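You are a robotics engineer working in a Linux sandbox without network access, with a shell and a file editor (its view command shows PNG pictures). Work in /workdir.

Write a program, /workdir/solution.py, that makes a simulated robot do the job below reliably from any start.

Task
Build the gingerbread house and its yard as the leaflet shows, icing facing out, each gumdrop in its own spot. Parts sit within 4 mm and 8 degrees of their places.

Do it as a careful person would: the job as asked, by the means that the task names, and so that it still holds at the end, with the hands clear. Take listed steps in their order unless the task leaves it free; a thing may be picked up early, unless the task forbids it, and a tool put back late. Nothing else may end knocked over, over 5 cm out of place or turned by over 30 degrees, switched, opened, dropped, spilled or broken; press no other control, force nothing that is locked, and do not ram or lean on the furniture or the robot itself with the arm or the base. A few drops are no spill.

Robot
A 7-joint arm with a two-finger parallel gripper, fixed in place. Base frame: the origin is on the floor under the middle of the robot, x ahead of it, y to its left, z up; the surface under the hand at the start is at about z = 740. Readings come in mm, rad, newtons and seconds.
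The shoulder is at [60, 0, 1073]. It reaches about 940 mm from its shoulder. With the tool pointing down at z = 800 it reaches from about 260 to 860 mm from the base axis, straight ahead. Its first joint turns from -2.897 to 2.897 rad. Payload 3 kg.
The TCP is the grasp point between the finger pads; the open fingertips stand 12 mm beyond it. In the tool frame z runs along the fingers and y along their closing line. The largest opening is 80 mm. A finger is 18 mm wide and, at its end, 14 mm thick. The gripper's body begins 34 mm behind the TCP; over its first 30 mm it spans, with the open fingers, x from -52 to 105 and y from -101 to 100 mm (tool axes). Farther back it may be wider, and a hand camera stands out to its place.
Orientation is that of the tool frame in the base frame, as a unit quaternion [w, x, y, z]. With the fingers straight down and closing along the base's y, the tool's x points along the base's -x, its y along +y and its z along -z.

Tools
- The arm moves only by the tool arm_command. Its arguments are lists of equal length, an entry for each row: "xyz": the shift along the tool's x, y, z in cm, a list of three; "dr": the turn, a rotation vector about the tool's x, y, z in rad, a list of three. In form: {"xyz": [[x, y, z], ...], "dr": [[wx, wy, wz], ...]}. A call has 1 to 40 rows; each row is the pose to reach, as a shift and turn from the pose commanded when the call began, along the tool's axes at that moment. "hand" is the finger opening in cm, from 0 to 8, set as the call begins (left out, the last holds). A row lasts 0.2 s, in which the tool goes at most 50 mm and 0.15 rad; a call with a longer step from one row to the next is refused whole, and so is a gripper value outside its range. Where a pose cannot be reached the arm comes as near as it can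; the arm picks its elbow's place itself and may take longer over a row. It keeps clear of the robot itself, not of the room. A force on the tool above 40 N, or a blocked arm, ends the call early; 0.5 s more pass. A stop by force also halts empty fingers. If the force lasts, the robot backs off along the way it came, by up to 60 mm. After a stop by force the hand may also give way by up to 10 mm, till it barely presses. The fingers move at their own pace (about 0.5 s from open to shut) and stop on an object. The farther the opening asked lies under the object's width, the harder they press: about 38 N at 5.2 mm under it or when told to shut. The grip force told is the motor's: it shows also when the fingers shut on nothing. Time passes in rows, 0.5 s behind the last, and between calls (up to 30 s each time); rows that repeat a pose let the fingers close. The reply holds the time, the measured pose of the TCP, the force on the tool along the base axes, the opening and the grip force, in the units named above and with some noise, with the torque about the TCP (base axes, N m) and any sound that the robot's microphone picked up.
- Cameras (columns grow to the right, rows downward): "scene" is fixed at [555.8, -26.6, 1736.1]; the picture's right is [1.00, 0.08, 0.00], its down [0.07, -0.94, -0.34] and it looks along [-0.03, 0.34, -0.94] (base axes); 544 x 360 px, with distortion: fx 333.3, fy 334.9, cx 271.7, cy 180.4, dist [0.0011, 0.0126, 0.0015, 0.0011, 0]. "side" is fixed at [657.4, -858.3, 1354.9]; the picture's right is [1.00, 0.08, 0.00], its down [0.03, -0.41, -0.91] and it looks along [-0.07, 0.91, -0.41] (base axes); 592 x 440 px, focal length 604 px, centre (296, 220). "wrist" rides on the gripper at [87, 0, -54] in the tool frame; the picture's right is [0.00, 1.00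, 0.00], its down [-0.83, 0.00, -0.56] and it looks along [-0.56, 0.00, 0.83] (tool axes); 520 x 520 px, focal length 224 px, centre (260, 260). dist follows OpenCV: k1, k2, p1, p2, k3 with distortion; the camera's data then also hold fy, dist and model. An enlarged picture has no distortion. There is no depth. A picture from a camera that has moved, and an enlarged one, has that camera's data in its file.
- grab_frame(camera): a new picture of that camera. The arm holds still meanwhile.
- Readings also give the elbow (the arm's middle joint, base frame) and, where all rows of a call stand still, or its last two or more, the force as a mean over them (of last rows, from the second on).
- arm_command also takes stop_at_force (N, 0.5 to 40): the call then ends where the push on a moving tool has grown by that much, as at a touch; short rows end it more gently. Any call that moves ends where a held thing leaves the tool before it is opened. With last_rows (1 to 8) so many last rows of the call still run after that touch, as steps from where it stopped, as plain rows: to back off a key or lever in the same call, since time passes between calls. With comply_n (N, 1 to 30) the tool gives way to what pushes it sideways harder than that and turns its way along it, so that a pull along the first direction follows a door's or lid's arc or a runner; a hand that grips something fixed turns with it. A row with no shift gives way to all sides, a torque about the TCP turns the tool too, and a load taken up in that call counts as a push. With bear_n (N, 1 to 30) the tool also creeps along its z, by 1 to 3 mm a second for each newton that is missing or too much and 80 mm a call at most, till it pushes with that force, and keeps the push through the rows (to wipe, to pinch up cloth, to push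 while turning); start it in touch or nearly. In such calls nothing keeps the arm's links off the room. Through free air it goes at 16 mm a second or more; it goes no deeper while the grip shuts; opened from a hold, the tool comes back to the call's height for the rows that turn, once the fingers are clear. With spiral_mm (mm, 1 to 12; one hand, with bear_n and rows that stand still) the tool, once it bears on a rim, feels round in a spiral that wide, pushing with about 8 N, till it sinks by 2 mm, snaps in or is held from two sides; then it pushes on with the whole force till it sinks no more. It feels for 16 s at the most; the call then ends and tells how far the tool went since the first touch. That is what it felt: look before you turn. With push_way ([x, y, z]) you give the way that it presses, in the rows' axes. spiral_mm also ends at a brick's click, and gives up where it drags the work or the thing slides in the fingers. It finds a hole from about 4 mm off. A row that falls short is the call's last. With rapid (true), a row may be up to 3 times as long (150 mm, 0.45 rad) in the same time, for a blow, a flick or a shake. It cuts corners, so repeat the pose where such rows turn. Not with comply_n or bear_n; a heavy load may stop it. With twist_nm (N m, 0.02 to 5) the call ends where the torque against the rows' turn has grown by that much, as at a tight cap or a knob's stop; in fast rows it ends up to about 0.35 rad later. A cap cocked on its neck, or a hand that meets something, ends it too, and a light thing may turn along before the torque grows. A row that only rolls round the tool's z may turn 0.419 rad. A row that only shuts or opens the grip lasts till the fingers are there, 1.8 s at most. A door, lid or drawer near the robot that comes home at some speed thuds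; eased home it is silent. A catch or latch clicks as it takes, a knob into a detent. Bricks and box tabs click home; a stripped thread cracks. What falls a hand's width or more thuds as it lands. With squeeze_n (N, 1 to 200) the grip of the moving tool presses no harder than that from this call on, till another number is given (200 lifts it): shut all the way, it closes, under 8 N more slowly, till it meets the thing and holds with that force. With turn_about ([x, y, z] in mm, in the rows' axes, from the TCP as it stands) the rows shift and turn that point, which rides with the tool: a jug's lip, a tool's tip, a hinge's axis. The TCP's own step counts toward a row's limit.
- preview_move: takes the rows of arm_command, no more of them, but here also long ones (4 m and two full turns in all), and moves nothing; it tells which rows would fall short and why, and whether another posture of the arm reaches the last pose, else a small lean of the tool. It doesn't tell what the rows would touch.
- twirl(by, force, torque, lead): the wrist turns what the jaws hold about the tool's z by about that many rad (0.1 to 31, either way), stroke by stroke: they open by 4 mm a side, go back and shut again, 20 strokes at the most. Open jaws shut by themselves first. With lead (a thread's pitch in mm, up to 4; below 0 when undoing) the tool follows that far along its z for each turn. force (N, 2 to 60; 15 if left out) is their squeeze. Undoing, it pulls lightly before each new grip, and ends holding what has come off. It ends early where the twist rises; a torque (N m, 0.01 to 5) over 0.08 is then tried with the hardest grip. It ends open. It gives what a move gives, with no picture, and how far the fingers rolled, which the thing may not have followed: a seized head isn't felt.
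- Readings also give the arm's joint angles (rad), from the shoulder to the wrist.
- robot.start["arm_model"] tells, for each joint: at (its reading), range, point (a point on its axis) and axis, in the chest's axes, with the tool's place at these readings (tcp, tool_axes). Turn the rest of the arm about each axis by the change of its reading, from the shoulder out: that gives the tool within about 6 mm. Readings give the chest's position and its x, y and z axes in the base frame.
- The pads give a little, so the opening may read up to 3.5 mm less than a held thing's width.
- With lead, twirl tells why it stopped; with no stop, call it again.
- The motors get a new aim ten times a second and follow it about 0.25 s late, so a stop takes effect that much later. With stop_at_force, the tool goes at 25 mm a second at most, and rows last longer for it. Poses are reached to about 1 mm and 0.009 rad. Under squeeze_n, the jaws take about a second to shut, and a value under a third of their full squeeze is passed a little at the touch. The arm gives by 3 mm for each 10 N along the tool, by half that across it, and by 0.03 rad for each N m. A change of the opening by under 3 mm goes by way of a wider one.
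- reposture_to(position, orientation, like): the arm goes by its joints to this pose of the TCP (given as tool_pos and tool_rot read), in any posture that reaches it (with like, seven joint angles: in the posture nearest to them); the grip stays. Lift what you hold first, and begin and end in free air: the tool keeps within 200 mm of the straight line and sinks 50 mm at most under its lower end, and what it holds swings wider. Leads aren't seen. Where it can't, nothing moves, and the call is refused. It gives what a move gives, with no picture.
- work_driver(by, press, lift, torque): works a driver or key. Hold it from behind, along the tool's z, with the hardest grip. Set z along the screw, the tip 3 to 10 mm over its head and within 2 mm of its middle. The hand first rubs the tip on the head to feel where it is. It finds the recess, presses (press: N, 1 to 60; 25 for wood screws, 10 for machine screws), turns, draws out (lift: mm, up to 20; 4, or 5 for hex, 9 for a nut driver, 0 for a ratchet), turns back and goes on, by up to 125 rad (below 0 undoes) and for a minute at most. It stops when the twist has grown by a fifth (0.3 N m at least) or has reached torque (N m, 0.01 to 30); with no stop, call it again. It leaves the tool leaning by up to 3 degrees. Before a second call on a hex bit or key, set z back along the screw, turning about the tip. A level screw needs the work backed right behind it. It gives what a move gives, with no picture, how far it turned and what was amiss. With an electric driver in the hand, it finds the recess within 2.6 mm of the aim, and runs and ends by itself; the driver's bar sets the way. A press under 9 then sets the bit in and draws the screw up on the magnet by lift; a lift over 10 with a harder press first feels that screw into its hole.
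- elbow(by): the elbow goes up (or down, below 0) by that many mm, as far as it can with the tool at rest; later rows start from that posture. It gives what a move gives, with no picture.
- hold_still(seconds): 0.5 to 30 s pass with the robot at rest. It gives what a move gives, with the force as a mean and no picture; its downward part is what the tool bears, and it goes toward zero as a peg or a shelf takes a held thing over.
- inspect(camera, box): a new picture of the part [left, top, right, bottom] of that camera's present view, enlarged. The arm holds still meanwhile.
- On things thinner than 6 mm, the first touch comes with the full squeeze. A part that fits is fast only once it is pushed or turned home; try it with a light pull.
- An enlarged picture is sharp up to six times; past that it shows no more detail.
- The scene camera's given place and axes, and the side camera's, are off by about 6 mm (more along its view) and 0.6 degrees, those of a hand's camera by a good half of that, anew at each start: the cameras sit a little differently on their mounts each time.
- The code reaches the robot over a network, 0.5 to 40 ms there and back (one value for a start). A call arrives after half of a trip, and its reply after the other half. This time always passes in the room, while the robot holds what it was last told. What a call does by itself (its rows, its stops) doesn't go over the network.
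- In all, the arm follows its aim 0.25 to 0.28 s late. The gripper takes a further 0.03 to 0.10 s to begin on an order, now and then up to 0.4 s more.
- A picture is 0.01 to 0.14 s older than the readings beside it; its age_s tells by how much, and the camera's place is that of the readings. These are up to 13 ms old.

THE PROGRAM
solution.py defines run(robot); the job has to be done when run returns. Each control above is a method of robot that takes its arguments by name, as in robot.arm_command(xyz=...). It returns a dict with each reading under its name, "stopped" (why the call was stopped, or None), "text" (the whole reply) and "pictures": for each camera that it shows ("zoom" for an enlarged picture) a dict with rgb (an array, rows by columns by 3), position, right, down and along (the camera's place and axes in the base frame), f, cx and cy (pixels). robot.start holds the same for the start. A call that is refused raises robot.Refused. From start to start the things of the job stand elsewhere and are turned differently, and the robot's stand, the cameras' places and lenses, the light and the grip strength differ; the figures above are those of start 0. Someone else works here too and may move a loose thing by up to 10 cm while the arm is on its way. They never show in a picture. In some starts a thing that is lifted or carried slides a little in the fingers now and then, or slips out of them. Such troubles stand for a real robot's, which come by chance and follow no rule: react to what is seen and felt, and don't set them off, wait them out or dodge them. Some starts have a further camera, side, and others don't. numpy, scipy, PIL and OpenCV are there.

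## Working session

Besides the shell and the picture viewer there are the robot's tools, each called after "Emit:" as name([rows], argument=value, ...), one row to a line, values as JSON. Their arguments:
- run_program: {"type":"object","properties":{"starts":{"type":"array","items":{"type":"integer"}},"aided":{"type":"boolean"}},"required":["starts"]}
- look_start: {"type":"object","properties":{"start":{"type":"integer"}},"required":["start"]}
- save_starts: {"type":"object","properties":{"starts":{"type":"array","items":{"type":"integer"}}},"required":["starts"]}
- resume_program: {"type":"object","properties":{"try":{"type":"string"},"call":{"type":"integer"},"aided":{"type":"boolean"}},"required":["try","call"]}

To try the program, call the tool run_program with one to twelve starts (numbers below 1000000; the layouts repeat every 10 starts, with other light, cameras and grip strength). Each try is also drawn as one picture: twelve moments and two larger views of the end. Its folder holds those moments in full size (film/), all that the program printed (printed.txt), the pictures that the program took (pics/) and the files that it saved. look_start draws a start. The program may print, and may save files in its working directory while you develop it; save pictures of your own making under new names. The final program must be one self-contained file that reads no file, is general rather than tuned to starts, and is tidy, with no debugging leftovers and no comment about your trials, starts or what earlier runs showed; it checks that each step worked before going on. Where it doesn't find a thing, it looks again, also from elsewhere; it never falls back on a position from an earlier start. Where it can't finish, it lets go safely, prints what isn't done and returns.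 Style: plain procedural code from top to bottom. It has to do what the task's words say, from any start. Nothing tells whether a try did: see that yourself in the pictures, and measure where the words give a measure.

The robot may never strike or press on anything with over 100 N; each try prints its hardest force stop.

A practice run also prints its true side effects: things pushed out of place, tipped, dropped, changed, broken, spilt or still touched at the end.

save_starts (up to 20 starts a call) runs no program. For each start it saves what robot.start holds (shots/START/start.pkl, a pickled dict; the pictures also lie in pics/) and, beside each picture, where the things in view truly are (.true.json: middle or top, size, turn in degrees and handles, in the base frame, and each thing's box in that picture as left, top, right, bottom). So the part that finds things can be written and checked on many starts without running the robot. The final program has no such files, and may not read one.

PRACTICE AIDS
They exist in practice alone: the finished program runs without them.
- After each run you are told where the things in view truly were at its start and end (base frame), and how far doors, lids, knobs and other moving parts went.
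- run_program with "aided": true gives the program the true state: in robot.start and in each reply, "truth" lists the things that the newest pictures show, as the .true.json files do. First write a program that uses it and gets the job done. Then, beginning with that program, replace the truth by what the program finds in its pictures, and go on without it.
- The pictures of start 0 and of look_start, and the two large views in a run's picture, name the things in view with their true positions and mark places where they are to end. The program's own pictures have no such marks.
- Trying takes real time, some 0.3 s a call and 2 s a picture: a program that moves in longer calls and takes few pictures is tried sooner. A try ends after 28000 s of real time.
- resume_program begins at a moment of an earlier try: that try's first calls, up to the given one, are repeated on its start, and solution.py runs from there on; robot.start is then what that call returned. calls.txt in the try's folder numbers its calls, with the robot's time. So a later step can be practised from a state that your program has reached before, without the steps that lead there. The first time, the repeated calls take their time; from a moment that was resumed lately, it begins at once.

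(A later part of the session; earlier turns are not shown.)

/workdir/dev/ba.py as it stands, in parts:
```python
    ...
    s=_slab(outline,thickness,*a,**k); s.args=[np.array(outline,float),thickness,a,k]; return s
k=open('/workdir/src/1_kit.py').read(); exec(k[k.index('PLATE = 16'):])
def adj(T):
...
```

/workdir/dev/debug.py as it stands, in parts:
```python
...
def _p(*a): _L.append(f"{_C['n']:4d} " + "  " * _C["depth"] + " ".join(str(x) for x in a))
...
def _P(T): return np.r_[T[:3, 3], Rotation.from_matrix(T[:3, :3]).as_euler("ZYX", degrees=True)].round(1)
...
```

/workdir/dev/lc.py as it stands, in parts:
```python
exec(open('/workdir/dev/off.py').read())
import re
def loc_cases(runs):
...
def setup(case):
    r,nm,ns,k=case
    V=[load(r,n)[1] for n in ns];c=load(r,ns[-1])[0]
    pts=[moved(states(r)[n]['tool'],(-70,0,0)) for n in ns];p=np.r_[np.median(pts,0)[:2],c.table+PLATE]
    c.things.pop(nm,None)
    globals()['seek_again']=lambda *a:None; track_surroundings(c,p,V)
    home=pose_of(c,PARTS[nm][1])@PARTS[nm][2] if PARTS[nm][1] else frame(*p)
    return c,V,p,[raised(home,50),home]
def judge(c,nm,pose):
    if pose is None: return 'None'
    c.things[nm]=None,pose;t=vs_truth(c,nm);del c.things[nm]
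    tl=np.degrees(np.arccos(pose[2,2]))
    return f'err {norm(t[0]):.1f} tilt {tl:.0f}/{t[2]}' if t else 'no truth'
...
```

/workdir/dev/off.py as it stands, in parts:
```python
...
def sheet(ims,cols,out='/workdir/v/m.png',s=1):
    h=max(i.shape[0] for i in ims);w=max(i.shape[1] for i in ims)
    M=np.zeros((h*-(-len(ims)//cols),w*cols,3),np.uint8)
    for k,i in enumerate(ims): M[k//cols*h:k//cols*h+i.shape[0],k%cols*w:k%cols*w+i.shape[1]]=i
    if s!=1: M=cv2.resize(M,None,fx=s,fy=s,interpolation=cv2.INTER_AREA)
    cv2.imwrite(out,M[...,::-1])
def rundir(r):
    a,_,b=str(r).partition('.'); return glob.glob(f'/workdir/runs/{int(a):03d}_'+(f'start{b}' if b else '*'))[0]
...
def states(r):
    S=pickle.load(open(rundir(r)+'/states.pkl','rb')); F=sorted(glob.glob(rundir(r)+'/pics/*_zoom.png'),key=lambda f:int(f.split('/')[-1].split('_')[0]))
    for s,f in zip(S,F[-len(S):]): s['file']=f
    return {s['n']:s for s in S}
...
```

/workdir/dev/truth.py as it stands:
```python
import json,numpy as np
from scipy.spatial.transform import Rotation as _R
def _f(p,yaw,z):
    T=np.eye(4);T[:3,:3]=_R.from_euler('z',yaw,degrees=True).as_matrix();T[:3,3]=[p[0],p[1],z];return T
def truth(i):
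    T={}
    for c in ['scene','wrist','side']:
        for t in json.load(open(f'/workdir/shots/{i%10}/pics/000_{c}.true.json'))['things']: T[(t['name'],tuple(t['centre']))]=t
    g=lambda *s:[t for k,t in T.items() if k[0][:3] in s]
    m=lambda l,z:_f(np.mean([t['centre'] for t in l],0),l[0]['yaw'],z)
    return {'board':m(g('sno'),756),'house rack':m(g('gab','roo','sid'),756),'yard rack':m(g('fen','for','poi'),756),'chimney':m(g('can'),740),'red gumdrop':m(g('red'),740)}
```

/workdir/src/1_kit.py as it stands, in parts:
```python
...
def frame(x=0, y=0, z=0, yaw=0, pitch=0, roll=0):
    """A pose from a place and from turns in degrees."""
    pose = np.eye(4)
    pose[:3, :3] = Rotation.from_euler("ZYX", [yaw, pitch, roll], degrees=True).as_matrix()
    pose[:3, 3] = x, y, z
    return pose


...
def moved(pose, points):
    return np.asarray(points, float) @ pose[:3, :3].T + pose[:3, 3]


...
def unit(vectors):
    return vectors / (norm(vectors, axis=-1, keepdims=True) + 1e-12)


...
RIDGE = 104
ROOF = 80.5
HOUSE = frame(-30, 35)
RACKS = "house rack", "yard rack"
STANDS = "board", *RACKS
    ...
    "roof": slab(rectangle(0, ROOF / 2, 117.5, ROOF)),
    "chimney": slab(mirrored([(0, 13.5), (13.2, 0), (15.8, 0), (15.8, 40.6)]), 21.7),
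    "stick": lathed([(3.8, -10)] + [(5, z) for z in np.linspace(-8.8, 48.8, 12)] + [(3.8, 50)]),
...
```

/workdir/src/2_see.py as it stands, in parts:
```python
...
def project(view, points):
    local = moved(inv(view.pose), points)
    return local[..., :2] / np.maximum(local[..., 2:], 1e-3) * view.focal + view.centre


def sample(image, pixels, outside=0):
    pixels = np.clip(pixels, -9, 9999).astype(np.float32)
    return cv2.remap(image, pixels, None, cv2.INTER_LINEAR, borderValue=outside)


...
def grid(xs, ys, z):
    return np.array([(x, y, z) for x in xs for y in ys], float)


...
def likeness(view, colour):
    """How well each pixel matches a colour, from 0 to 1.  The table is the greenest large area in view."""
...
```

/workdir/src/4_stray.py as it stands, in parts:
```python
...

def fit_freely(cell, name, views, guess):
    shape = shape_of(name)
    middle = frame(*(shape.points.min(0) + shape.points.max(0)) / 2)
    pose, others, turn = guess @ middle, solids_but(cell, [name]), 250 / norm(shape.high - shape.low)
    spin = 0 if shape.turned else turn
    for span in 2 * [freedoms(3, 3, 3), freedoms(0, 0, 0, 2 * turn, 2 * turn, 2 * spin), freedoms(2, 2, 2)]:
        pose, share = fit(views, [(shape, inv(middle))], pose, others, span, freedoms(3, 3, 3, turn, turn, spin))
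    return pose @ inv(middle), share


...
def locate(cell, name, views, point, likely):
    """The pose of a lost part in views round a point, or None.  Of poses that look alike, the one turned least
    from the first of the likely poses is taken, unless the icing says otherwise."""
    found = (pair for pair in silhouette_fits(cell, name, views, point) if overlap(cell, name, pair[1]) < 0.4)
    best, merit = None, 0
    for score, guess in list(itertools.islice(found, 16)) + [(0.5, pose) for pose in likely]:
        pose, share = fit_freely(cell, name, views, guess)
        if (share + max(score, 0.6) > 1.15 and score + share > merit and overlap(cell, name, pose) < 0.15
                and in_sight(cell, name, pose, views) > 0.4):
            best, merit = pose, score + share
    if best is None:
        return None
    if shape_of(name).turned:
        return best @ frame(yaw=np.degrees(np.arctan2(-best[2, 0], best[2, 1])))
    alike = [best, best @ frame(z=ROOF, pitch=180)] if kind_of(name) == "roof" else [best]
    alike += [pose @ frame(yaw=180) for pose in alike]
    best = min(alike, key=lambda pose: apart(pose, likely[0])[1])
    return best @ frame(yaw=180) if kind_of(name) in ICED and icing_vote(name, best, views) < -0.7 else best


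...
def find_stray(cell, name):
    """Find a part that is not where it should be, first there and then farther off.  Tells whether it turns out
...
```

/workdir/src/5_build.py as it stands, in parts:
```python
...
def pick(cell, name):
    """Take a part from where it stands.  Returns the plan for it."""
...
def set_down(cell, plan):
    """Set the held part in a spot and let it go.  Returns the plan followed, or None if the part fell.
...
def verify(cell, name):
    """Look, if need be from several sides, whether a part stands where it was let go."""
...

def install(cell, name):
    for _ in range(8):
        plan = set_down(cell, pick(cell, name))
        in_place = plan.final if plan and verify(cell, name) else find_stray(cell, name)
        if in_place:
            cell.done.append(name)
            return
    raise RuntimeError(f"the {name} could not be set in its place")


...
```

Emit:
run_program(starts=[100,101,102,103,104,105,106,107,108,109], aided=false)

```text
start 100: the program ran to its end; ended at 758 s after 482 calls; force stops 0; side effects: none; picture: runs/031_start100/film.png
truly, at the start (base frame, mm): snow board middle [526.0, 258.0, 748.0], turned -45.0 degrees; side wall cookie middle [306.0, 403.0, 778.0], turned -42.0 degrees; gable cookie middle [429.0, 540.0, 803.0], turned -42.0 degrees; roof cookie middle [367.0, 471.0, 786.0], turned -42.0 degrees; fence cookie middle [731.0, 181.0, 766.0], turned -50.0 degrees; peppermint stick middle [809.0, 181.0, 776.0], turned -50.0 degrees; side wall cookie middle [337.0, 437.0, 778.0], turned -42.0 degrees; gable cookie middle [460.0, 574.0, 803.0], turned -42.0 degrees; roof cookie middle [398.0, 505.0, 786.0], turned -42.0 degrees; fence cookie middle [788.0, 112.0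, 766.0], turned -50.0 degrees; peppermint stick middle [841.0, 143.0, 776.0], turned -50.0 degrees; door cookie middle [774.0, 224.0, 773.0], turned -50.0 degrees; forked tree cookie middle [823.0, 258.0, 783.0], turned -50.0 degrees; pointed tree cookie middle [881.0, 189.0, 790.0], turned -50.0 degrees; candy chimney middle [651.0, -42.0, 760.0], turned 79.0 degrees; red gumdrop middle [550.0, 46.0, 751.0], turned 13.0 degrees
truly, at the end (base frame, mm): snow board middle [526.0, 258.0, 748.0], turned -45.0 degrees; side wall cookie middle [498.0, 336.0, 778.0], turned -135.0 degrees; gable cookie middle [497.0, 273.0, 803.0], turned -45.0 degrees; roof cookie middle [552.0, 282.0, 833.0], turned 45.0 degrees; fence cookie middle [405.0, 259.0, 766.0], turned -45.0 degrees; peppermint stick middle [450.0, 269.0, 776.0], turned -15.0 degrees; side wall cookie middle [561.0, 273.0, 778.0], turned 45.0 degrees; gable cookie middle [562.0, 336.0, 803.0], turned 134.0 degrees; roof cookie middle [507.0, 327.0, 833.0], turned -135.0 degrees; fence cookie middle [483.0, 180.0, 766.0], turned -45.0 degrees; peppermint stick middle [494.0, 225.0, 776.0], turned 15.0 degrees; door cookie middle [491.0, 266.0, 773.0], turned -45.0 degrees; forked tree cookie middle [587.0, 196.0, 783.0], turned -45.0 degrees; pointed tree cookie middle [587.0, 196.0, 800.0], turned 45.0 degrees; candy chimney middle [529.0, 304.0, 877.0], turned 135.0 degrees; red gumdrop middle [408.0, 308.0, 761.0], turned 57.0 degrees
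The house and its yard are built.

start 101: the program ran to its end; ended at 790 s after 509 calls; force stops 0; side effects: none; picture: runs/031_start101/film.png
truly, at the start (base frame, mm): snow board middle [258.0, 452.0, 748.0], turned 101.0 degrees; side wall cookie middle [-13.0, 429.0, 778.0], turned -11.0 degrees; gable cookie middle [23.0, 609.0, 803.0], turned -11.0 degrees; roof cookie middle [5.0, 519.0, 786.0], turned -11.0 degrees; fence cookie middle [459.0, 470.0, 766.0], turned 3.0 degrees; peppermint stick middle [506.0, 532.0, 776.0], turned 3.0 degrees; side wall cookie middle [-4.0, 474.0, 778.0], turned -11.0 degrees; gable cookie middle [32.0, 654.0, 803.0], turned -11.0 degrees; roof cookie middle [14.0, 564.0, 786.0], turned -11.0 degrees; fence cookie middle [549.0, 475.0, 766.0], turned 3.0 degrees; peppermint stick middle [556.0, 535.0, 776.0], turned 3.0 degrees; door cookie middle [451.0, 529.0, 773.0], turned 3.0 degrees; forked tree cookie middle [453.0, 589.0, 783.0], turned 3.0 degrees; pointed tree cookie middle [543.0, 594.0, 790.0], turned 3.0 degrees; candy chimney middle [458.0, 658.0, 760.0], turned -47.0 degrees; red gumdrop middle [679.0, 479.0, 751.0], turned -51.0 degrees
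truly, at the end (base frame, mm): snow board middle [258.0, 452.0, 748.0], turned 101.0 degrees; side wall cookie middle [237.0, 372.0, 778.0], turned 11.0 degrees; gable cookie middle [273.0, 425.0, 803.0], turned 101.0 degrees; roof cookie middle [223.0, 447.0, 833.0], turned -169.0 degrees; fence cookie middle [358.0, 385.0, 766.0], turned 101.0 degrees; peppermint stick middle [315.0, 401.0, 776.0], turned 41.0 degrees; side wall cookie middle [221.0, 460.0, 778.0], turned -169.0 degrees; gable cookie middle [185.0, 408.0, 803.0], turned -79.0 degrees; roof cookie middle [235.0, 385.0, 833.0], turned 11.0 degrees; fence cookie middle [337.0, 493.0, 766.0], turned 100.0 degrees; peppermint stick middle [304.0, 462.0, 776.0], turned 71.0 degrees; door cookie middle [283.0, 427.0, 773.0], turned 101.0 degrees; forked tree cookie middle [242.0, 539.0, 783.0], turned 101.0 degrees; pointed tree cookie middle [242.0, 539.0, 800.0], turned -169.0 degrees; candy chimney middle [229.0, 416.0, 877.0], turned 101.0 degrees; red gumdrop middle [327.0, 344.0, 761.0], turned 81.0 degrees
The house and its yard are built.

start 102: the program ran to its end; ended at 794 s after 551 calls; force stops 0; side effects: none; picture: runs/031_start102/film.png
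truly, at the start (base frame, mm): snow board middle [589.0, 262.0, 748.0], turned -115.0 degrees; side wall cookie middle [375.0, 403.0, 778.0], turned -43.0 degrees; gable cookie middle [502.0, 537.0, 803.0], turned -43.0 degrees; roof cookie middle [438.0, 470.0, 786.0], turned -43.0 degrees; fence cookie middle [765.0, 100.0, 766.0], turned -34.0 degrees; peppermint stick middle [840.0, 122.0, 776.0], turned -34.0 degrees; side wall cookie middle [407.0, 437.0, 778.0], turned -43.0 degrees; gable cookie middle [533.0, 570.0, 803.0], turned -43.0 degrees; roof cookie middle [470.0, 503.0, 786.0], turned -43.0 degrees; fence cookie middle [840.0, 50.0, 766.0], turned -34.0 degrees; peppermint stick middle [881.0, 94.0, 776.0], turned -34.0 degrees; door cookie middle [794.0, 153.0, 773.0], turned -34.0 degrees; forked tree cookie middle [831.0, 200.0, 783.0], turned -34.0 degrees; pointed tree cookie middle [906.0, 150.0, 790.0], turned -34.0 degrees; candy chimney middle [657.0, -55.0, 760.0], turned 157.0 degrees; red gumdrop middle [647.0, 28.0, 751.0], turned 79.0 degrees
truly, at the end (base frame, mm): snow board middle [589.0, 262.0, 748.0], turned -115.0 degrees; side wall cookie middle [652.0, 315.0, 778.0], turned 155.0 degrees; gable cookie middle [592.0, 294.0, 803.0], turned -115.0 degrees; roof cookie middle [620.0, 246.0, 833.0], turned -25.0 degrees; fence cookie middle [547.0, 376.0, 766.0], turned -115.0 degrees; peppermint stick middle [572.0, 337.0, 776.0], turned -26.0 degrees; side wall cookie middle [615.0, 234.0, 778.0], turned -25.0 degrees; gable cookie middle [675.0, 255.0, 803.0], turned 65.0 degrees; roof cookie middle [647.0, 303.0, 833.0], turned 155.0 degrees; fence cookie middle [501.0, 276.0, 766.0], turned -115.0 degrees; peppermint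 stick middle [545.0, 281.0, 776.0], turned -55.0 degrees; door cookie middle [583.0, 298.0, 773.0], turned -115.0 degrees; forked tree cookie middle [551.0, 182.0, 783.0], turned -115.0 degrees; pointed tree cookie middle [552.0, 182.0, 800.0], turned -25.0 degrees; candy chimney middle [634.0, 275.0, 877.0], turned -115.0 degrees; red gumdrop middle [596.0, 389.0, 761.0], turned 114.0 degrees
The house and its yard are built.

start 103: the program ran to its end; ended at 821 s after 540 calls; force stops 0; side effects: none; picture: runs/031_start103/film.png
truly, at the start (base frame, mm): snow board middle [535.0, 148.0, 748.0], turned -42.0 degrees; side wall cookie middle [274.0, 279.0, 778.0], turned -38.0 degrees; gable cookie middle [387.0, 424.0, 803.0], turned -38.0 degrees; roof cookie middle [330.0, 351.0, 786.0], turned -38.0 degrees; fence cookie middle [668.0, -9.0, 766.0], turned -44.0 degrees; peppermint stick middle [746.0, -2.0, 776.0], turned -44.0 degrees; side wall cookie middle [302.0, 315.0, 778.0], turned -38.0 degrees; gable cookie middle [415.0, 460.0, 803.0], turned -38.0 degrees; roof cookie middle [359.0, 388.0, 786.0], turned -38.0 degrees; fence cookie middle [732.0, -72.0, 766.0], turned -44.0 degrees; peppermint stick middle [781.0, -37.0, 776.0], turned -44.0 degrees; door cookie middle [707.0, 37.0, 773.0], turned -44.0 degrees; forked tree cookie middle [752.0, 76.0, 783.0], turned -44.0 degrees; pointed tree cookie middle [816.0, 13.0, 790.0], turned -44.0 degrees; candy chimney middle [865.0, -129.0, 760.0], turned -169.0 degrees; red gumdrop middle [522.0, -42.0, 751.0], turned -143.0 degrees
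truly, at the end (base frame, mm): snow board middle [536.0, 148.0, 748.0], turned -42.0 degrees; side wall cookie middle [505.0, 224.0, 778.0], turned -132.0 degrees; gable cookie middle [507.0, 160.0, 803.0], turned -42.0 degrees; roof cookie middle [561.0, 172.0, 833.0], turned 48.0 degrees; fence cookie middle [414.0, 142.0, 766.0], turned -43.0 degrees; peppermint stick middle [459.0, 154.0, 776.0], turned 18.0 degrees; side wall cookie middle [570.0, 164.0, 778.0], turned 48.0 degrees; gable cookie middle [568.0, 227.0, 803.0], turned 138.0 degrees; roof cookie middle [513.0, 215.0, 833.0], turned -132.0 degrees; fence cookie middle [496.0, 67.0, 766.0], turned -42.0 degrees; peppermint stick middle [504.0, 112.0, 776.0], turned 17.0 degrees; door cookie middle [500.0, 153.0, 773.0], turned -42.0 degrees; forked tree cookie middle [600.0, 88.0, 783.0], turned -42.0 degrees; pointed tree cookie middle [600.0, 87.0, 800.0], turned 48.0 degrees; candy chimney middle [537.0, 194.0, 877.0], turned -42.0 degrees; red gumdrop middle [417.0, 192.0, 761.0], turned -96.0 degrees
The house and its yard are built.

start 104: the program ran to its end; ended at 831 s after 520 calls; force stops 0; side effects: none; picture: runs/031_start104/film.png
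truly, at the start (base frame, mm): snow board middle [503.0, 248.0, 748.0], turned 61.0 degrees; side wall cookie middle [182.0, 315.0, 778.0], turned -47.0 degrees; gable cookie middle [316.0, 441.0, 803.0], turned -47.0 degrees; roof cookie middle [249.0, 378.0, 786.0], turned -47.0 degrees; fence cookie middle [549.0, -1.0, 766.0], turned -54.0 degrees; peppermint stick middle [627.0, -5.0, 776.0], turned -54.0 degrees; side wall cookie middle [216.0, 346.0, 778.0], turned -47.0 degrees; gable cookie middle [350.0, 472.0, 803.0], turned -47.0 degrees; roof cookie middle [283.0, 409.0, 786.0], turned -47.0 degrees; fence cookie middle [602.0, -73.0, 766.0], turned -54.0 degrees; peppermint stick middle [656.0, -45.0, 776.0], turned -54.0 degrees; door cookie middle [594.0, 39.0, 773.0], turned -54.0 degrees; forked tree cookie middle [645.0, 71.0, 783.0], turned -54.0 degrees; pointed tree cookie middle [699.0, -2.0, 790.0], turned -54.0 degrees; candy chimney middle [515.0, -103.0, 760.0], turned 130.0 degrees; red gumdrop middle [796.0, -215.0, 751.0], turned 31.0 degrees
truly, at the end (base frame, mm): snow board middle [503.0, 248.0, 748.0], turned 61.0 degrees; side wall cookie middle [437.0, 200.0, 778.0], turned -29.0 degrees; gable cookie middle [497.0, 217.0, 803.0], turned 61.0 degrees; roof cookie middle [473.0, 266.0, 833.0], turned 151.0 degrees; fence cookie middle [538.0, 133.0, 766.0], turned 61.0 degrees; peppermint stick middle [515.0, 172.0, 776.0], turned -29.0 degrees; side wall cookie middle [480.0, 278.0, 778.0], turned 151.0 degrees; gable cookie middle [418.0, 260.0, 803.0], turned -119.0 degrees; roof cookie middle [442.0, 211.0, 833.0], turned -29.0 degrees; fence cookie middle [591.0, 229.0, 766.0], turned 61.0 degrees; peppermint stick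 middle [545.0, 226.0, 776.0], turned -28.0 degrees; door cookie middle [507.0, 212.0, 773.0], turned 61.0 degrees; forked tree cookie middle [545.0, 326.0, 783.0], turned 61.0 degrees; pointed tree cookie middle [545.0, 326.0, 800.0], turned -29.0 degrees; candy chimney middle [459.0, 238.0, 877.0], turned -119.0 degrees; red gumdrop middle [490.0, 122.0, 761.0], turned 69.0 degrees
The house and its yard are built.

start 105: the program ran to its end; ended at 792 s after 512 calls; force stops 0; side effects: none; picture: runs/031_start105/film.png
truly, at the start (base frame, mm): snow board middle [506.0, 257.0, 748.0], turned -46.0 degrees; side wall cookie middle [254.0, 366.0, 778.0], turned -46.0 degrees; gable cookie middle [385.0, 495.0, 803.0], turned -46.0 degrees; roof cookie middle [319.0, 431.0, 786.0], turned -46.0 degrees; fence cookie middle [654.0, 86.0, 766.0], turned -48.0 degrees; peppermint stick middle [732.0, 89.0, 776.0], turned -48.0 degrees; side wall cookie middle [286.0, 399.0, 778.0], turned -46.0 degrees; gable cookie middle [418.0, 527.0, 803.0], turned -46.0 degrees; roof cookie middle [352.0, 463.0, 786.0], turned -46.0 degrees; fence cookie middle [714.0, 19.0, 766.0], turned -48.0 degrees; peppermint stick middle [766.0, 52.0, 776.0], turned -48.0 degrees; door cookie middle [695.0, 130.0, 773.0], turned -48.0 degrees; forked tree cookie middle [743.0, 166.0, 783.0], turned -48.0 degrees; pointed tree cookie middle [804.0, 99.0, 790.0], turned -48.0 degrees; candy chimney middle [601.0, -118.0, 760.0], turned -150.0 degrees; red gumdrop middle [300.0, 207.0, 751.0], turned 5.0 degrees
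truly, at the end (base frame, mm): snow board middle [506.0, 257.0, 748.0], turned -46.0 degrees; side wall cookie middle [480.0, 335.0, 778.0], turned -137.0 degrees; gable cookie middle [478.0, 272.0, 803.0], turned -47.0 degrees; roof cookie middle [534.0, 281.0, 833.0], turned 43.0 degrees; fence cookie middle [386.0, 259.0, 766.0], turned -46.0 degrees; peppermint stick middle [430.0, 269.0, 776.0], turned 13.0 degrees; side wall cookie middle [542.0, 270.0, 778.0], turned 44.0 degrees; gable cookie middle [544.0, 334.0, 803.0], turned 134.0 degrees; roof cookie middle [488.0, 326.0, 833.0], turned -137.0 degrees; fence cookie middle [461.0, 180.0, 766.0], turned -46.0 degrees; peppermint stick middle [473.0, 224.0, 776.0], turned 13.0 degrees; door cookie middle [471.0, 264.0, 773.0], turned -46.0 degrees; forked tree cookie middle [567.0, 193.0, 783.0], turned -47.0 degrees; pointed tree cookie middle [567.0, 193.0, 800.0], turned 43.0 degrees; candy chimney middle [511.0, 303.0, 877.0], turned -47.0 degrees; red gumdrop middle [390.0, 310.0, 761.0], turned 109.0 degrees
The house and its yard are built.

start 106: the program ran to its end; ended at 735 s after 483 calls; force stops 0; side effects: none; picture: runs/031_start106/film.png
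truly, at the start (base frame, mm): snow board middle [487.0, 212.0, 748.0], turned -136.0 degrees; side wall cookie middle [295.0, 354.0, 778.0], turned -52.0 degrees; gable cookie middle [440.0, 468.0, 803.0], turned -52.0 degrees; roof cookie middle [367.0, 411.0, 786.0], turned -52.0 degrees; fence cookie middle [620.0, 22.0, 766.0], turned -75.0 degrees; peppermint stick middle [691.0, -11.0, 776.0], turned -75.0 degrees; side wall cookie middle [331.0, 383.0, 778.0], turned -52.0 degrees; gable cookie middle [476.0, 496.0, 803.0], turned -52.0 degrees; roof cookie middle [404.0, 440.0, 786.0], turned -52.0 degrees; fence cookie middle [643.0, -65.0, 766.0], turned -75.0 degrees; peppermint stick middle [704.0, -59.0, 776.0], turned -75.0 degrees; door cookie middle [677.0, 42.0, 773.0], turned -75.0 degrees; forked tree cookie middle [736.0, 53.0, 783.0], turned -75.0 degrees; pointed tree cookie middle [759.0, -34.0, 790.0], turned -75.0 degrees; candy chimney middle [481.0, 15.0, 760.0], turned -149.0 degrees; red gumdrop middle [888.0, 5.0, 751.0], turned 40.0 degrees
truly, at the end (base frame, mm): snow board middle [487.0, 212.0, 748.0], turned -136.0 degrees; side wall cookie middle [564.0, 239.0, 778.0], turned 134.0 degrees; gable cookie middle [501.0, 240.0, 803.0], turned -136.0 degrees; roof cookie middle [509.0, 186.0, 833.0], turned -46.0 degrees; fence cookie middle [488.0, 333.0, 766.0], turned -136.0 degrees; peppermint stick middle [497.0, 288.0, 776.0], turned -46.0 degrees; side wall cookie middle [501.0, 177.0, 778.0], turned -46.0 degrees; gable cookie middle [564.0, 175.0, 803.0], turned 44.0 degrees; roof cookie middle [555.0, 230.0, 833.0], turned 134.0 degrees; fence cookie middle [408.0, 257.0, 766.0], turned -136.0 degrees; peppermint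 stick middle [453.0, 245.0, 776.0], turned -46.0 degrees; door cookie middle [494.0, 247.0, 773.0], turned -136.0 degrees; forked tree cookie middle [424.0, 151.0, 783.0], turned -136.0 degrees; pointed tree cookie middle [423.0, 151.0, 800.0], turned -46.0 degrees; candy chimney middle [532.0, 208.0, 877.0], turned -136.0 degrees; red gumdrop middle [538.0, 329.0, 761.0], turned -7.0 degrees
The house and its yard are built.

start 107: the program ran to its end; ended at 884 s after 567 calls; force stops 0; side effects: none; picture: runs/031_start107/film.png
truly, at the start (base frame, mm): snow board middle [243.0, 562.0, 748.0], turned 2.0 degrees; side wall cookie middle [-24.0, 403.0, 778.0], turned -5.0 degrees; gable cookie middle [-8.0, 587.0, 803.0], turned -5.0 degrees; roof cookie middle [-16.0, 495.0, 786.0], turned -5.0 degrees; fence cookie middle [499.0, 501.0, 766.0], turned 7.0 degrees; peppermint stick middle [541.0, 567.0, 776.0], turned 7.0 degrees; side wall cookie middle [-20.0, 449.0, 778.0], turned -5.0 degrees; gable cookie middle [-4.0, 633.0, 803.0], turned -5.0 degrees; roof cookie middle [-12.0, 541.0, 786.0], turned -5.0 degrees; fence cookie middle [588.0, 512.0, 766.0], turned 7.0 degrees; peppermint stick middle [590.0, 573.0, 776.0], turned 7.0 degrees; door cookie middle [486.0, 560.0, 773.0], turned 7.0 degrees; forked tree cookie middle [484.0, 620.0, 783.0], turned 7.0 degrees; pointed tree cookie middle [573.0, 631.0, 790.0], turned 7.0 degrees; candy chimney middle [323.0, 394.0, 760.0], turned 89.0 degrees; red gumdrop middle [568.0, 431.0, 751.0], turned -87.0 degrees
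truly, at the end (base frame, mm): snow board middle [244.0, 562.0, 748.0], turned 2.0 degrees; side wall cookie middle [168.0, 594.0, 778.0], turned -88.0 degrees; gable cookie middle [214.0, 550.0, 803.0], turned 2.0 degrees; roof cookie middle [244.0, 597.0, 833.0], turned 92.0 degrees; fence cookie middle [162.0, 473.0, 766.0], turned 2.0 degrees; peppermint stick middle [185.0, 513.0, 776.0], turned 62.0 degrees; side wall cookie middle [257.0, 598.0, 778.0], turned 92.0 degrees; gable cookie middle [210.0, 641.0, 803.0], turned -178.0 degrees; roof cookie middle [181.0, 594.0, 833.0], turned -88.0 degrees; fence cookie middle [272.0, 477.0, 766.0], turned 2.0 degrees; peppermint stick middle [247.0, 515.0, 776.0], turned 62.0 degrees; door cookie middle [214.0, 540.0, 773.0], turned 3.0 degrees; forked tree cookie middle [332.0, 565.0, 783.0], turned 2.0 degrees; pointed tree cookie middle [331.0, 565.0, 800.0], turned 92.0 degrees; candy chimney middle [212.0, 595.0, 877.0], turned -178.0 degrees; red gumdrop middle [127.0, 510.0, 761.0], turned -115.0 degrees
The house and its yard are built.

start 108: the program ran to its end; ended at 801 s after 502 calls; force stops 0; side effects: none; picture: runs/031_start108/film.png
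truly, at the start (base frame, mm): snow board middle [357.0, 573.0, 748.0], turned 93.0 degrees; side wall cookie middle [134.0, 334.0, 778.0], turned 3.0 degrees; gable cookie middle [125.0, 518.0, 803.0], turned 3.0 degrees; roof cookie middle [130.0, 426.0, 786.0], turned 3.0 degrees; fence cookie middle [544.0, 375.0, 766.0], turned -2.0 degrees; peppermint stick middle [596.0, 433.0, 776.0], turned -2.0 degrees; side wall cookie middle [132.0, 380.0, 778.0], turned 3.0 degrees; gable cookie middle [123.0, 564.0, 803.0], turned 3.0 degrees; roof cookie middle [127.0, 472.0, 786.0], turned 3.0 degrees; fence cookie middle [634.0, 372.0, 766.0], turned -2.0 degrees; peppermint stick middle [646.0, 431.0, 776.0], turned -2.0 degrees; door cookie middle [541.0, 435.0, 773.0], turned -2.0 degrees; forked tree cookie middle [549.0, 495.0, 783.0], turned -2.0 degrees; pointed tree cookie middle [639.0, 491.0, 790.0], turned -2.0 degrees; candy chimney middle [727.0, 392.0, 760.0], turned 27.0 degrees; red gumdrop middle [559.0, 578.0, 751.0], turned -12.0 degrees
truly, at the end (base frame, mm): snow board middle [357.0, 573.0, 748.0], turned 93.0 degrees; side wall cookie middle [326.0, 497.0, 778.0], turned 2.0 degrees; gable cookie middle [369.0, 543.0, 803.0], turned 93.0 degrees; roof cookie middle [322.0, 573.0, 833.0], turned -178.0 degrees; fence cookie middle [447.0, 492.0, 766.0], turned 93.0 degrees; peppermint stick middle [407.0, 514.0, 776.0], turned 33.0 degrees; side wall cookie middle [321.0, 586.0, 778.0], turned -178.0 degrees; gable cookie middle [278.0, 539.0, 803.0], turned -87.0 degrees; roof cookie middle [325.0, 509.0, 833.0], turned 2.0 degrees; fence cookie middle [442.0, 601.0, 766.0], turned 93.0 degrees; peppermint stick middle [404.0, 576.0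, 776.0], turned 63.0 degrees; door cookie middle [379.0, 544.0, 773.0], turned 92.0 degrees; forked tree cookie middle [354.0, 660.0, 783.0], turned 93.0 degrees; pointed tree cookie middle [354.0, 660.0, 800.0], turned -178.0 degrees; candy chimney middle [324.0, 541.0, 877.0], turned 92.0 degrees; red gumdrop middle [411.0, 457.0, 761.0], turned -160.0 degrees
The house and its yard are built.

start 109: the program ran to its end; ended at 1749 s after 1496 calls; force stops 0; side effects: none; picture: runs/031_start109/film.png
truly, at the start (base frame, mm): snow board middle [528.0, 238.0, 748.0], turned 146.0 degrees; side wall cookie middle [301.0, 389.0, 778.0], turned -45.0 degrees; gable cookie middle [432.0, 518.0, 803.0], turned -45.0 degrees; roof cookie middle [367.0, 454.0, 786.0], turned -45.0 degrees; fence cookie middle [764.0, 62.0, 766.0], turned -21.0 degrees; peppermint stick middle [833.0, 100.0, 776.0], turned -21.0 degrees; side wall cookie middle [334.0, 421.0, 778.0], turned -45.0 degrees; gable cookie middle [465.0, 551.0, 803.0], turned -45.0 degrees; roof cookie middle [399.0, 486.0, 786.0], turned -45.0 degrees; fence cookie middle [848.0, 29.0, 766.0], turned -21.0 degrees; peppermint stick middle [879.0, 82.0, 776.0], turned -21.0 degrees; door cookie middle [781.0, 120.0, 773.0], turned -21.0 degrees; forked tree cookie middle [808.0, 174.0, 783.0], turned -21.0 degrees; pointed tree cookie middle [892.0, 141.0, 790.0], turned -21.0 degrees; candy chimney middle [647.0, -58.0, 760.0], turned 39.0 degrees; red gumdrop middle [610.0, 13.0, 751.0], turned 51.0 degrees
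truly, at the end (base frame, mm): snow board middle [528.0, 238.0, 748.0], turned 146.0 degrees; side wall cookie middle [571.0, 168.0, 778.0], turned 56.0 degrees; gable cookie middle [562.0, 234.0, 803.0], turned 146.0 degrees; roof cookie middle [514.0, 220.0, 833.0], turned -124.0 degrees; fence cookie middle [765.0, 62.0, 766.0], turned -21.0 degrees; peppermint stick middle [833.0, 100.0, 776.0], turned -21.0 degrees; side wall cookie middle [497.0, 217.0, 778.0], turned -124.0 degrees; gable cookie middle [510.0, 155.0, 803.0], turned -34.0 degrees; roof cookie middle [567.0, 184.0, 833.0], turned 57.0 degrees; fence cookie middle [849.0, 29.0, 766.0], turned -21.0 degrees; peppermint stick middle [880.0, 82.0, 776.0], turned -21.0 degrees; door cookie middle [565.0, 239.0, 773.0], turned 147.0 degrees; forked tree cookie middle [808.0, 174.0, 783.0], turned -21.0 degrees; pointed tree cookie middle [892.0, 141.0, 790.0], turned -21.0 degrees; candy chimney middle [480.0, 336.0, 776.0], turned -34.0 degrees; red gumdrop middle [654.0, 213.0, 761.0], turned 77.0 degrees
Stopped: the chimney could not be set in its place.  Not in place: chimney, forked tree, pointed tree, left stick, right stick, left fence, right fence.
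```

View /workdir/runs/031_start109/film.png

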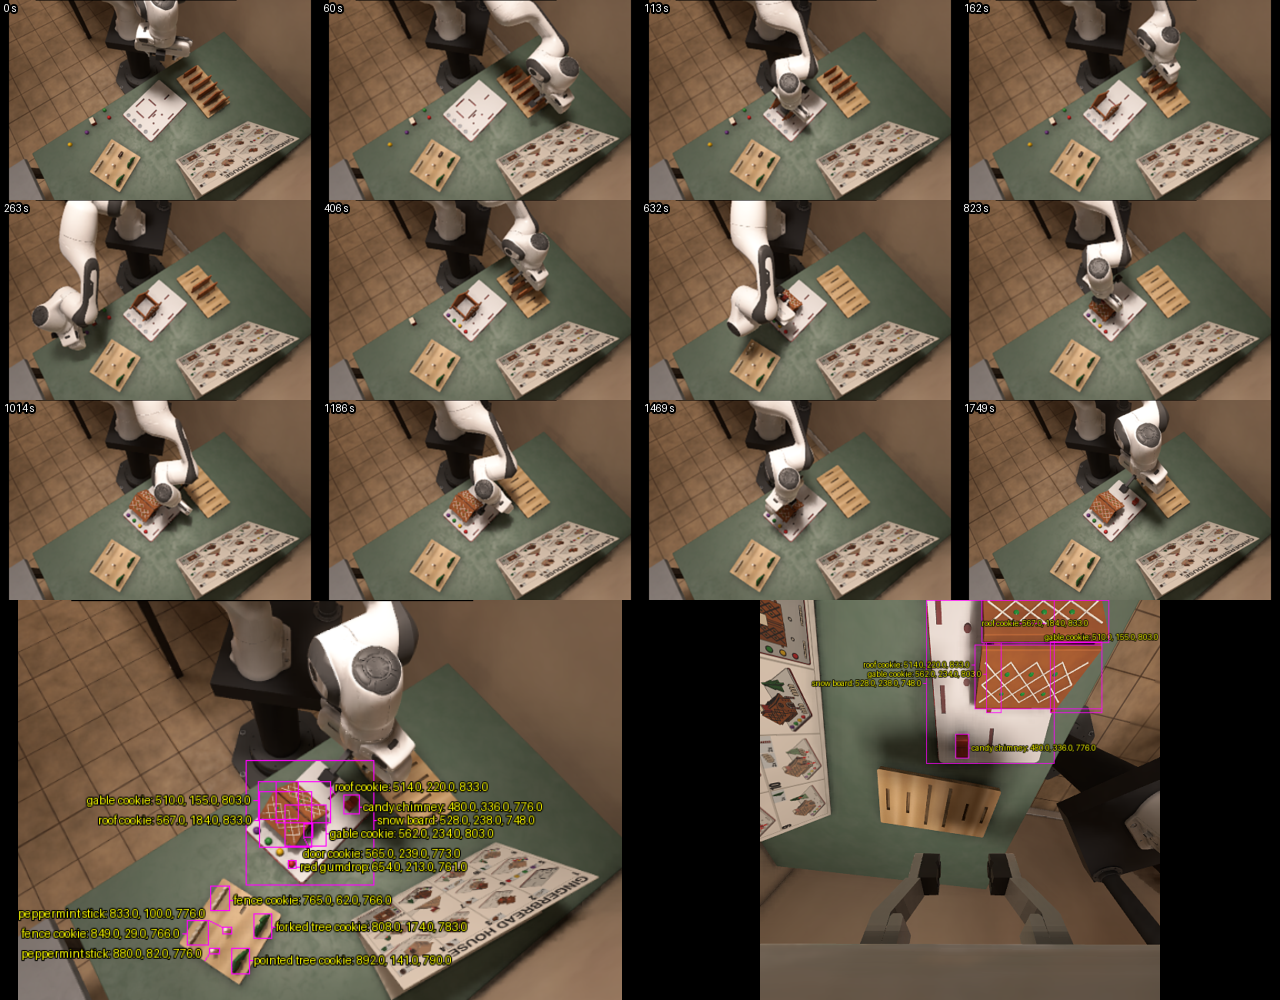

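```bash
cd /workdir && ls runs/031_start109/pics | wc -l; ls runs/031_start109/pics | grep png | head -5; awk '$4=="preview_move"{printf "%s ", $1}' runs/031_start109/calls.txt; echo; awk '$4=="inspect"{n++; if ($1>300 && $1<480) printf "%s:%s ", $1,n}' runs/031_start109/calls.txt
```

```text
986
000_scene.png
000_side.png
000_wrist.png
001_zoom.png
003_zoom.png
37 59 83 107 137 169 193 218 241 266 287 309 327 369 412 448 484 497 542 585 621 657 669 712 755 791 827 841 885 928 964 1000 1013 1056 1099 1135 1142 1154 1198 1241 1277 1313 1325 1368 1411 1447 1483 
306:95 311:96 316:97 320:98 322:99 324:100 326:101 333:102 335:103 336:104 338:105 339:106 344:107 345:108 351:109 352:110 358:111 359:112 365:113 366:114 371:115 372:116 374:117 375:118 380:119 381:120 387:121 388:122 394:123 395:124 401:125 402:126 408:127 409:128 414:129 415:130 417:131 418:132 423:133 424:134 430:135 431:136 437:137 438:138 444:139 445:140 450:141 451:142 453:143 454:144 459:145 460:146 466:147 467:148 473:149 474:150 
```

```bash
cd /workdir && cat > pv.py <<'E'
# pv.py RUN.START cols scale call... : raw pictures of a clean run by call number
exec(open('/workdir/dev/off.py').read())
d=rundir(sys.argv[1]);calls=[int(l.split()[0]) for l in open(d+'/calls.txt') if l.split()[-1]=='inspect']
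F=sorted(glob.glob(d+'/pics/*_zoom.png'),key=lambda f:int(f.split('/')[-1].split('_')[0]));ims=[]
for a in sys.argv[4:]:
    i=int(np.argmin(abs(np.array(calls)-int(a))));im=(255*(cv2.imread(F[i])[...,::-1]/255)**.7).astype(np.uint8).copy()
    cv2.putText(im,str(calls[i]),(3,20),0,.7,(255,0,255),2);ims.append(im)
sheet(ims,int(sys.argv[2]),s=float(sys.argv[3]))
E
awk '$4=="inspect"{ if ($1>260 && $1<330) printf "%s ", $1}' runs/031_start109/calls.txt; python3 pv.py 31.109 4 0.7 265 286 300 306 320 324 338 344
```

```text
265 268 273 275 276 278 279 286 289 294 296 297 299 300 306 311 316 320 322 324 326 
```

View /workdir/v/m.png

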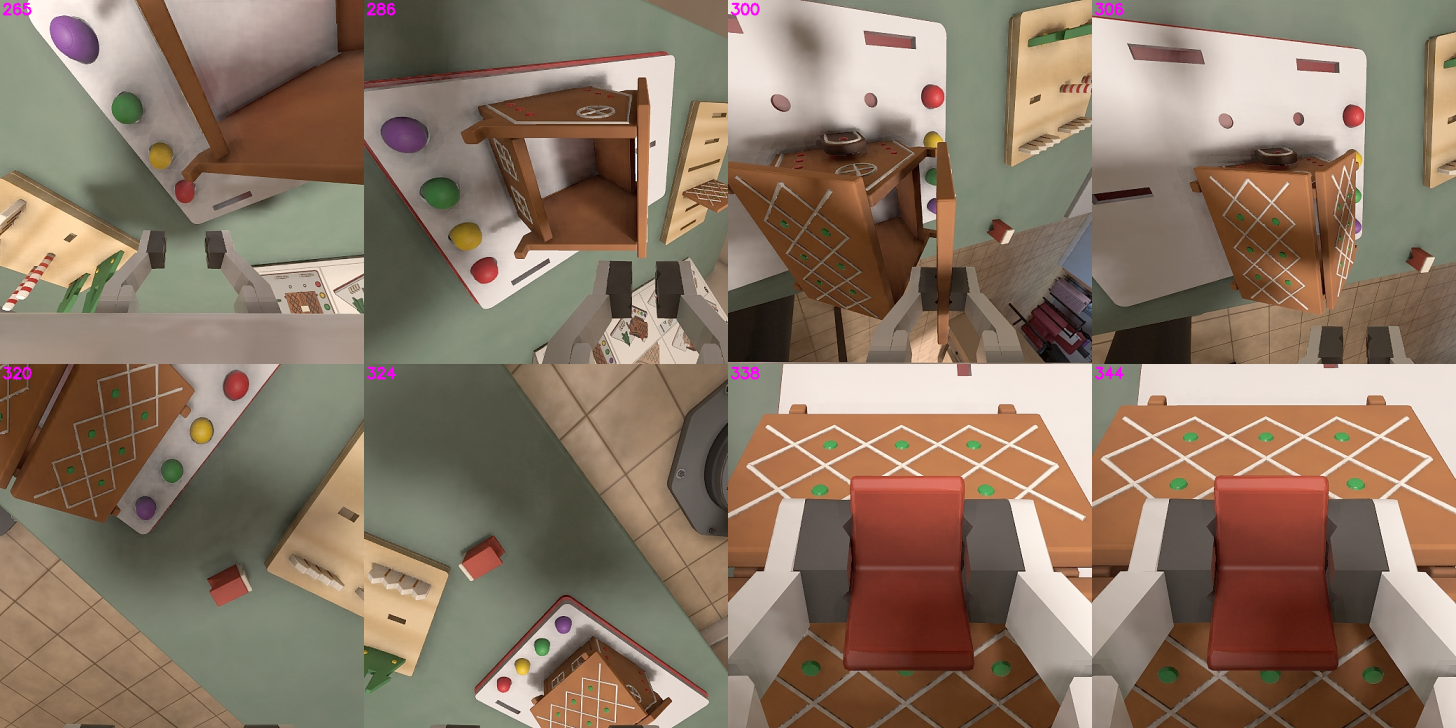

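```bash
cd /workdir && cat > /tmp/sub.py <<'E'
def sub(p,*pairs):
    p='/workdir/src/'+p;s=open(p).read()
    for a,b in pairs:
        assert s.count(a)==1,(a,s.count(a)); s=s.replace(a,b)
    open(p,'w').write(s)
E
python3 - <<'E'
exec(open('/tmp/sub.py').read())
sub('4_stray.py',('''def fit_freely(''','''def cap_vote(pose, views):
    """Above 0 if the views show the chimney's white cap at its top or red at its foot, else below."""
    vote = 0
    for view in views:
        facing = unit(view.pose[:3, 3] - moved(pose, (0, 0, CHIMNEY / 2))) @ pose[:3, 2]
        end = moved(pose, grid(range(-12, 13, 4), range(-8, 9, 4), CHIMNEY - 1 if facing > 0 else 1))
        vote += facing * (0.4 - sample(likeness(view, "red"), project(view, end)[None]).mean())
    return vote


def fit_freely('''),
('''    alike = [best, best @ frame(z=ROOF''','''    if name == "chimney" and cap_vote(best, views) < 0:
        best = best @ frame(z=CHIMNEY, pitch=180)
    alike = [best, best @ frame(z=ROOF'''),
('unless the icing says otherwise','unless the icing or the cap says otherwise'))
sub('1_kit.py',('ROOF = 80.5\n','ROOF = 80.5\nCHIMNEY = 40.6\n'),('(15.8, 40.6)','(15.8, CHIMNEY)'))
sub('5_build.py',('''def install(cell, name):
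    for _ in range(8):
        plan = set_down(cell, pick(cell, name))
        in_place = plan.final if plan and verify(cell, name) else find_stray(cell, name)
''','''def install(cell, name):
    """Take a part to its place, if need be by way of new grips.  If it falls or does not go in, it is measured anew."""
    for _ in range(8):
        meant = pick(cell, name)
        plan = set_down(cell, meant)
        smooth = plan and (plan.final or not meant.final) and verify(cell, name)
        in_place = plan.final if smooth else find_stray(cell, name)
'''))
E
cat > /tmp/cap.py <<'E'

_cv = cap_vote
def cap_vote(pose, views):
    r = _cv(pose, views); _p("CAP", _P(pose), r); return r
E
./mk.sh /tmp/cap.py; cat > /tmp/t3.py <<'E'
src=open('/workdir/dev/lc.py').read().split("if __name")[0];exec(src)
_cv=cap_vote
def cap_vote(pose,views):
    r=_cv(pose,views);print('  vote',round(r,2),[round(_cv(pose,[v]),2) for v in views]);return r
for case in [x for x in loc_cases([int(a) for a in sys.argv[1:]]) if x[1]=='chimney']:
    c,V,p,likely=setup(case);pose=locate(c,'chimney',V,p,likely)
    print(case,judge(c,'chimney',pose),pose is not None and [round(fit_freely(c,'chimney',V,q)[1],2) for q in (pose,pose@frame(z=CHIMNEY,pitch=180))])
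E
OMP_NUM_THREADS=1 python3 /tmp/t3.py 20 21 25
```

```text
1711 solution.py
  vote 0.0 [np.float64(-0.02), np.float64(0.13), np.float64(-0.01), np.float64(-0.1)]
('20.20', 'chimney', [890, 892, 894, 896], 0) err 0.4 tilt 90/90 [np.float64(0.9), np.float64(0.67)]
  vote 0.5 [np.float64(0.14), np.float64(0.23), np.float64(0.1), np.float64(0.03)]
('20.21', 'chimney', [504, 506, 508, 510], 0) err 0.4 tilt 74/73 [np.float64(0.81), np.float64(0.65)]
  vote 1.38 [np.float64(0.34), np.float64(0.35), np.float64(0.34), np.float64(0.35)]
('20.24', 'chimney', [489, 491, 493, 495], 0) err 0.3 tilt 0/0 [np.float64(0.87), np.float64(0.65)]
('20.24', 'chimney', [527, 529, 531, 533], 0) None False
('20.24', 'chimney', [536, 540, 542, 544], 1) None False
  vote 1.36 [np.float64(0.34), np.float64(0.32), np.float64(0.33), np.float64(0.38)]
('25.53', 'chimney', [379, 383, 385, 387], 0) err 0.2 tilt 0/0 [np.float64(0.83), np.float64(0.62)]
  vote -0.19 [np.float64(-0.09), np.float64(-0.08), np.float64(-0.02), np.float64(-0.0)]
('25.61', 'chimney', [442, 444, 446, 448], 0) err 1.2 tilt 91/90 [np.float64(0.6), np.float64(0.77)]
```

Emit:
run_program(starts=[109], aided=true)

```text
start 109: the program ran to its end; ended at 724 s after 474 calls; force stops 0; side effects: none; picture: runs/032_start109/film.png
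truly, at the start (base frame, mm): snow board middle [528.0, 238.0, 748.0], turned 146.0 degrees; side wall cookie middle [301.0, 389.0, 778.0], turned -45.0 degrees; gable cookie middle [432.0, 518.0, 803.0], turned -45.0 degrees; roof cookie middle [367.0, 454.0, 786.0], turned -45.0 degrees; fence cookie middle [764.0, 62.0, 766.0], turned -21.0 degrees; peppermint stick middle [833.0, 100.0, 776.0], turned -21.0 degrees; side wall cookie middle [334.0, 421.0, 778.0], turned -45.0 degrees; gable cookie middle [465.0, 551.0, 803.0], turned -45.0 degrees; roof cookie middle [399.0, 486.0, 786.0], turned -45.0 degrees; fence cookie middle [848.0, 29.0, 766.0], turned -21.0 degrees; peppermint stick middle [879.0, 82.0, 776.0], turned -21.0 degrees; door cookie middle [781.0, 120.0, 773.0], turned -21.0 degrees; forked tree cookie middle [808.0, 174.0, 783.0], turned -21.0 degrees; pointed tree cookie middle [892.0, 141.0, 790.0], turned -21.0 degrees; candy chimney middle [647.0, -58.0, 760.0], turned 39.0 degrees; red gumdrop middle [610.0, 13.0, 751.0], turned 51.0 degrees
truly, at the end (base frame, mm): snow board middle [528.0, 238.0, 748.0], turned 146.0 degrees; side wall cookie middle [570.0, 168.0, 778.0], turned 56.0 degrees; gable cookie middle [559.0, 230.0, 803.0], turned 146.0 degrees; roof cookie middle [507.0, 209.0, 833.0], turned -124.0 degrees; fence cookie middle [646.0, 262.0, 766.0], turned -33.0 degrees; peppermint stick middle [605.0, 243.0, 776.0], turned -94.0 degrees; side wall cookie middle [496.0, 217.0, 778.0], turned -124.0 degrees; gable cookie middle [508.0, 154.0, 803.0], turned -34.0 degrees; roof cookie middle [560.0, 175.0, 833.0], turned 56.0 degrees; fence cookie middle [554.0, 323.0, 766.0], turned 146.0 degrees; peppermint stick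 middle [553.0, 277.0, 776.0], turned -124.0 degrees; door cookie middle [564.0, 238.0, 773.0], turned 146.0 degrees; forked tree cookie middle [455.0, 287.0, 783.0], turned -34.0 degrees; pointed tree cookie middle [455.0, 287.0, 800.0], turned -124.0 degrees; candy chimney middle [533.0, 191.0, 877.0], turned 146.0 degrees; red gumdrop middle [653.0, 213.0, 761.0], turned 77.0 degrees
The house and its yard are built.
real 465 cpu 48
```

```bash
cd /workdir && cat > /tmp/t3.py <<'E'
src=open('/workdir/dev/lc.py').read().split("if __name")[0];exec(src)
ims=[]
def cap_vote(pose,views):
    for view in views:
        facing = unit(view.pose[:3, 3] - moved(pose, (0, 0, CHIMNEY / 2))) @ pose[:3, 2]
        o=[]
        for z in (CHIMNEY-1,25,1):
            rgb=sample(view.rgb,project(view,moved(pose, grid(range(-12, 13, 4), range(-8, 9, 4), z)))[None])[0]+4
            o.append(f"g {rgb[:,1].mean():3.0f} rg {np.log(rgb[:,0]/rgb[:,1]).mean():.2f}")
        print(f'  {facing:5.2f}',' | '.join(o))
        u=project(view,moved(pose,(0,0,20))).astype(int).clip(60,460);ims.append((255*(view.raw[u[1]-60:u[1]+60,u[0]-60:u[0]+60]/255)**.7).astype(np.uint8))
    return 1
for case in [x for x in loc_cases([int(a) for a in sys.argv[1:]]) if x[1]=='chimney' and x[0]!='20.24']:
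    c,V,p,likely=setup(case);pose=locate(c,'chimney',V,p,likely)
    print(case,judge(c,'chimney',pose))
sheet(ims,8)
E
OMP_NUM_THREADS=1 python3 /tmp/t3.py 20 21 25; grep -n ">pick chimney" -A12 runs/032_start109/log.txt | grep PIC; sed -n 309,319p runs/031_start109/calls.txt
```

```text
  -0.10 g  99 rg 0.13 | g  34 rg 0.89 | g  29 rg 0.25
   0.34 g  62 rg 0.09 | g  32 rg 0.94 | g  43 rg 0.33
  -0.08 g 113 rg 0.10 | g  34 rg 0.99 | g  33 rg 0.34
  -0.49 g  82 rg 0.61 | g  58 rg 0.85 | g  35 rg 0.40
('20.20', 'chimney', [890, 892, 894, 896], 0) err 0.4 tilt 90/90
   0.36 g 134 rg 0.09 | g  57 rg 0.94 | g  64 rg 0.42
   0.61 g  64 rg 0.11 | g  50 rg 0.72 | g  36 rg 0.70
   0.25 g  72 rg 0.13 | g  30 rg 1.03 | g  33 rg 0.63
   0.08 g  87 rg 0.12 | g  29 rg 1.04 | g  28 rg 0.26
('20.21', 'chimney', [504, 506, 508, 510], 0) err 0.4 tilt 74/73
   0.88 g 101 rg 0.12 | g  71 rg 0.35 | g  18 rg 0.91
   0.86 g  96 rg 0.13 | g  75 rg 0.31 | g  34 rg 0.80
   0.85 g 133 rg 0.09 | g  94 rg 0.36 | g  39 rg 0.80
   1.00 g 109 rg 0.13 | g 109 rg 0.13 | g 109 rg 0.13
('25.53', 'chimney', [379, 383, 385, 387], 0) err 0.2 tilt 0/0
  -0.33 g  97 rg 0.56 | g  56 rg 0.91 | g  48 rg 0.24
  -0.48 g  45 rg 0.80 | g  31 rg 1.03 | g  15 rg 0.53
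  -0.14 g 119 rg 0.17 | g  38 rg 1.04 | g  32 rg 0.42
  -0.01 g 100 rg 0.15 | g  29 rg 1.00 | g  25 rg 0.12
('25.61', 'chimney', [442, 444, 446, 448], 0) err 1.2 tilt 89/90
769- 308   PIC wrist f 896.4
309 471.4 s preview_move
310 478.9 s arm_command
311 478.9 s inspect
312 479.9 s arm_command
313 482.8 s arm_command
314 484.1 s arm_command
315 486.7 s arm_command
316 486.7 s inspect
317 489.7 s arm_command
318 490.6 s arm_command
319 496.1 s arm_command
```

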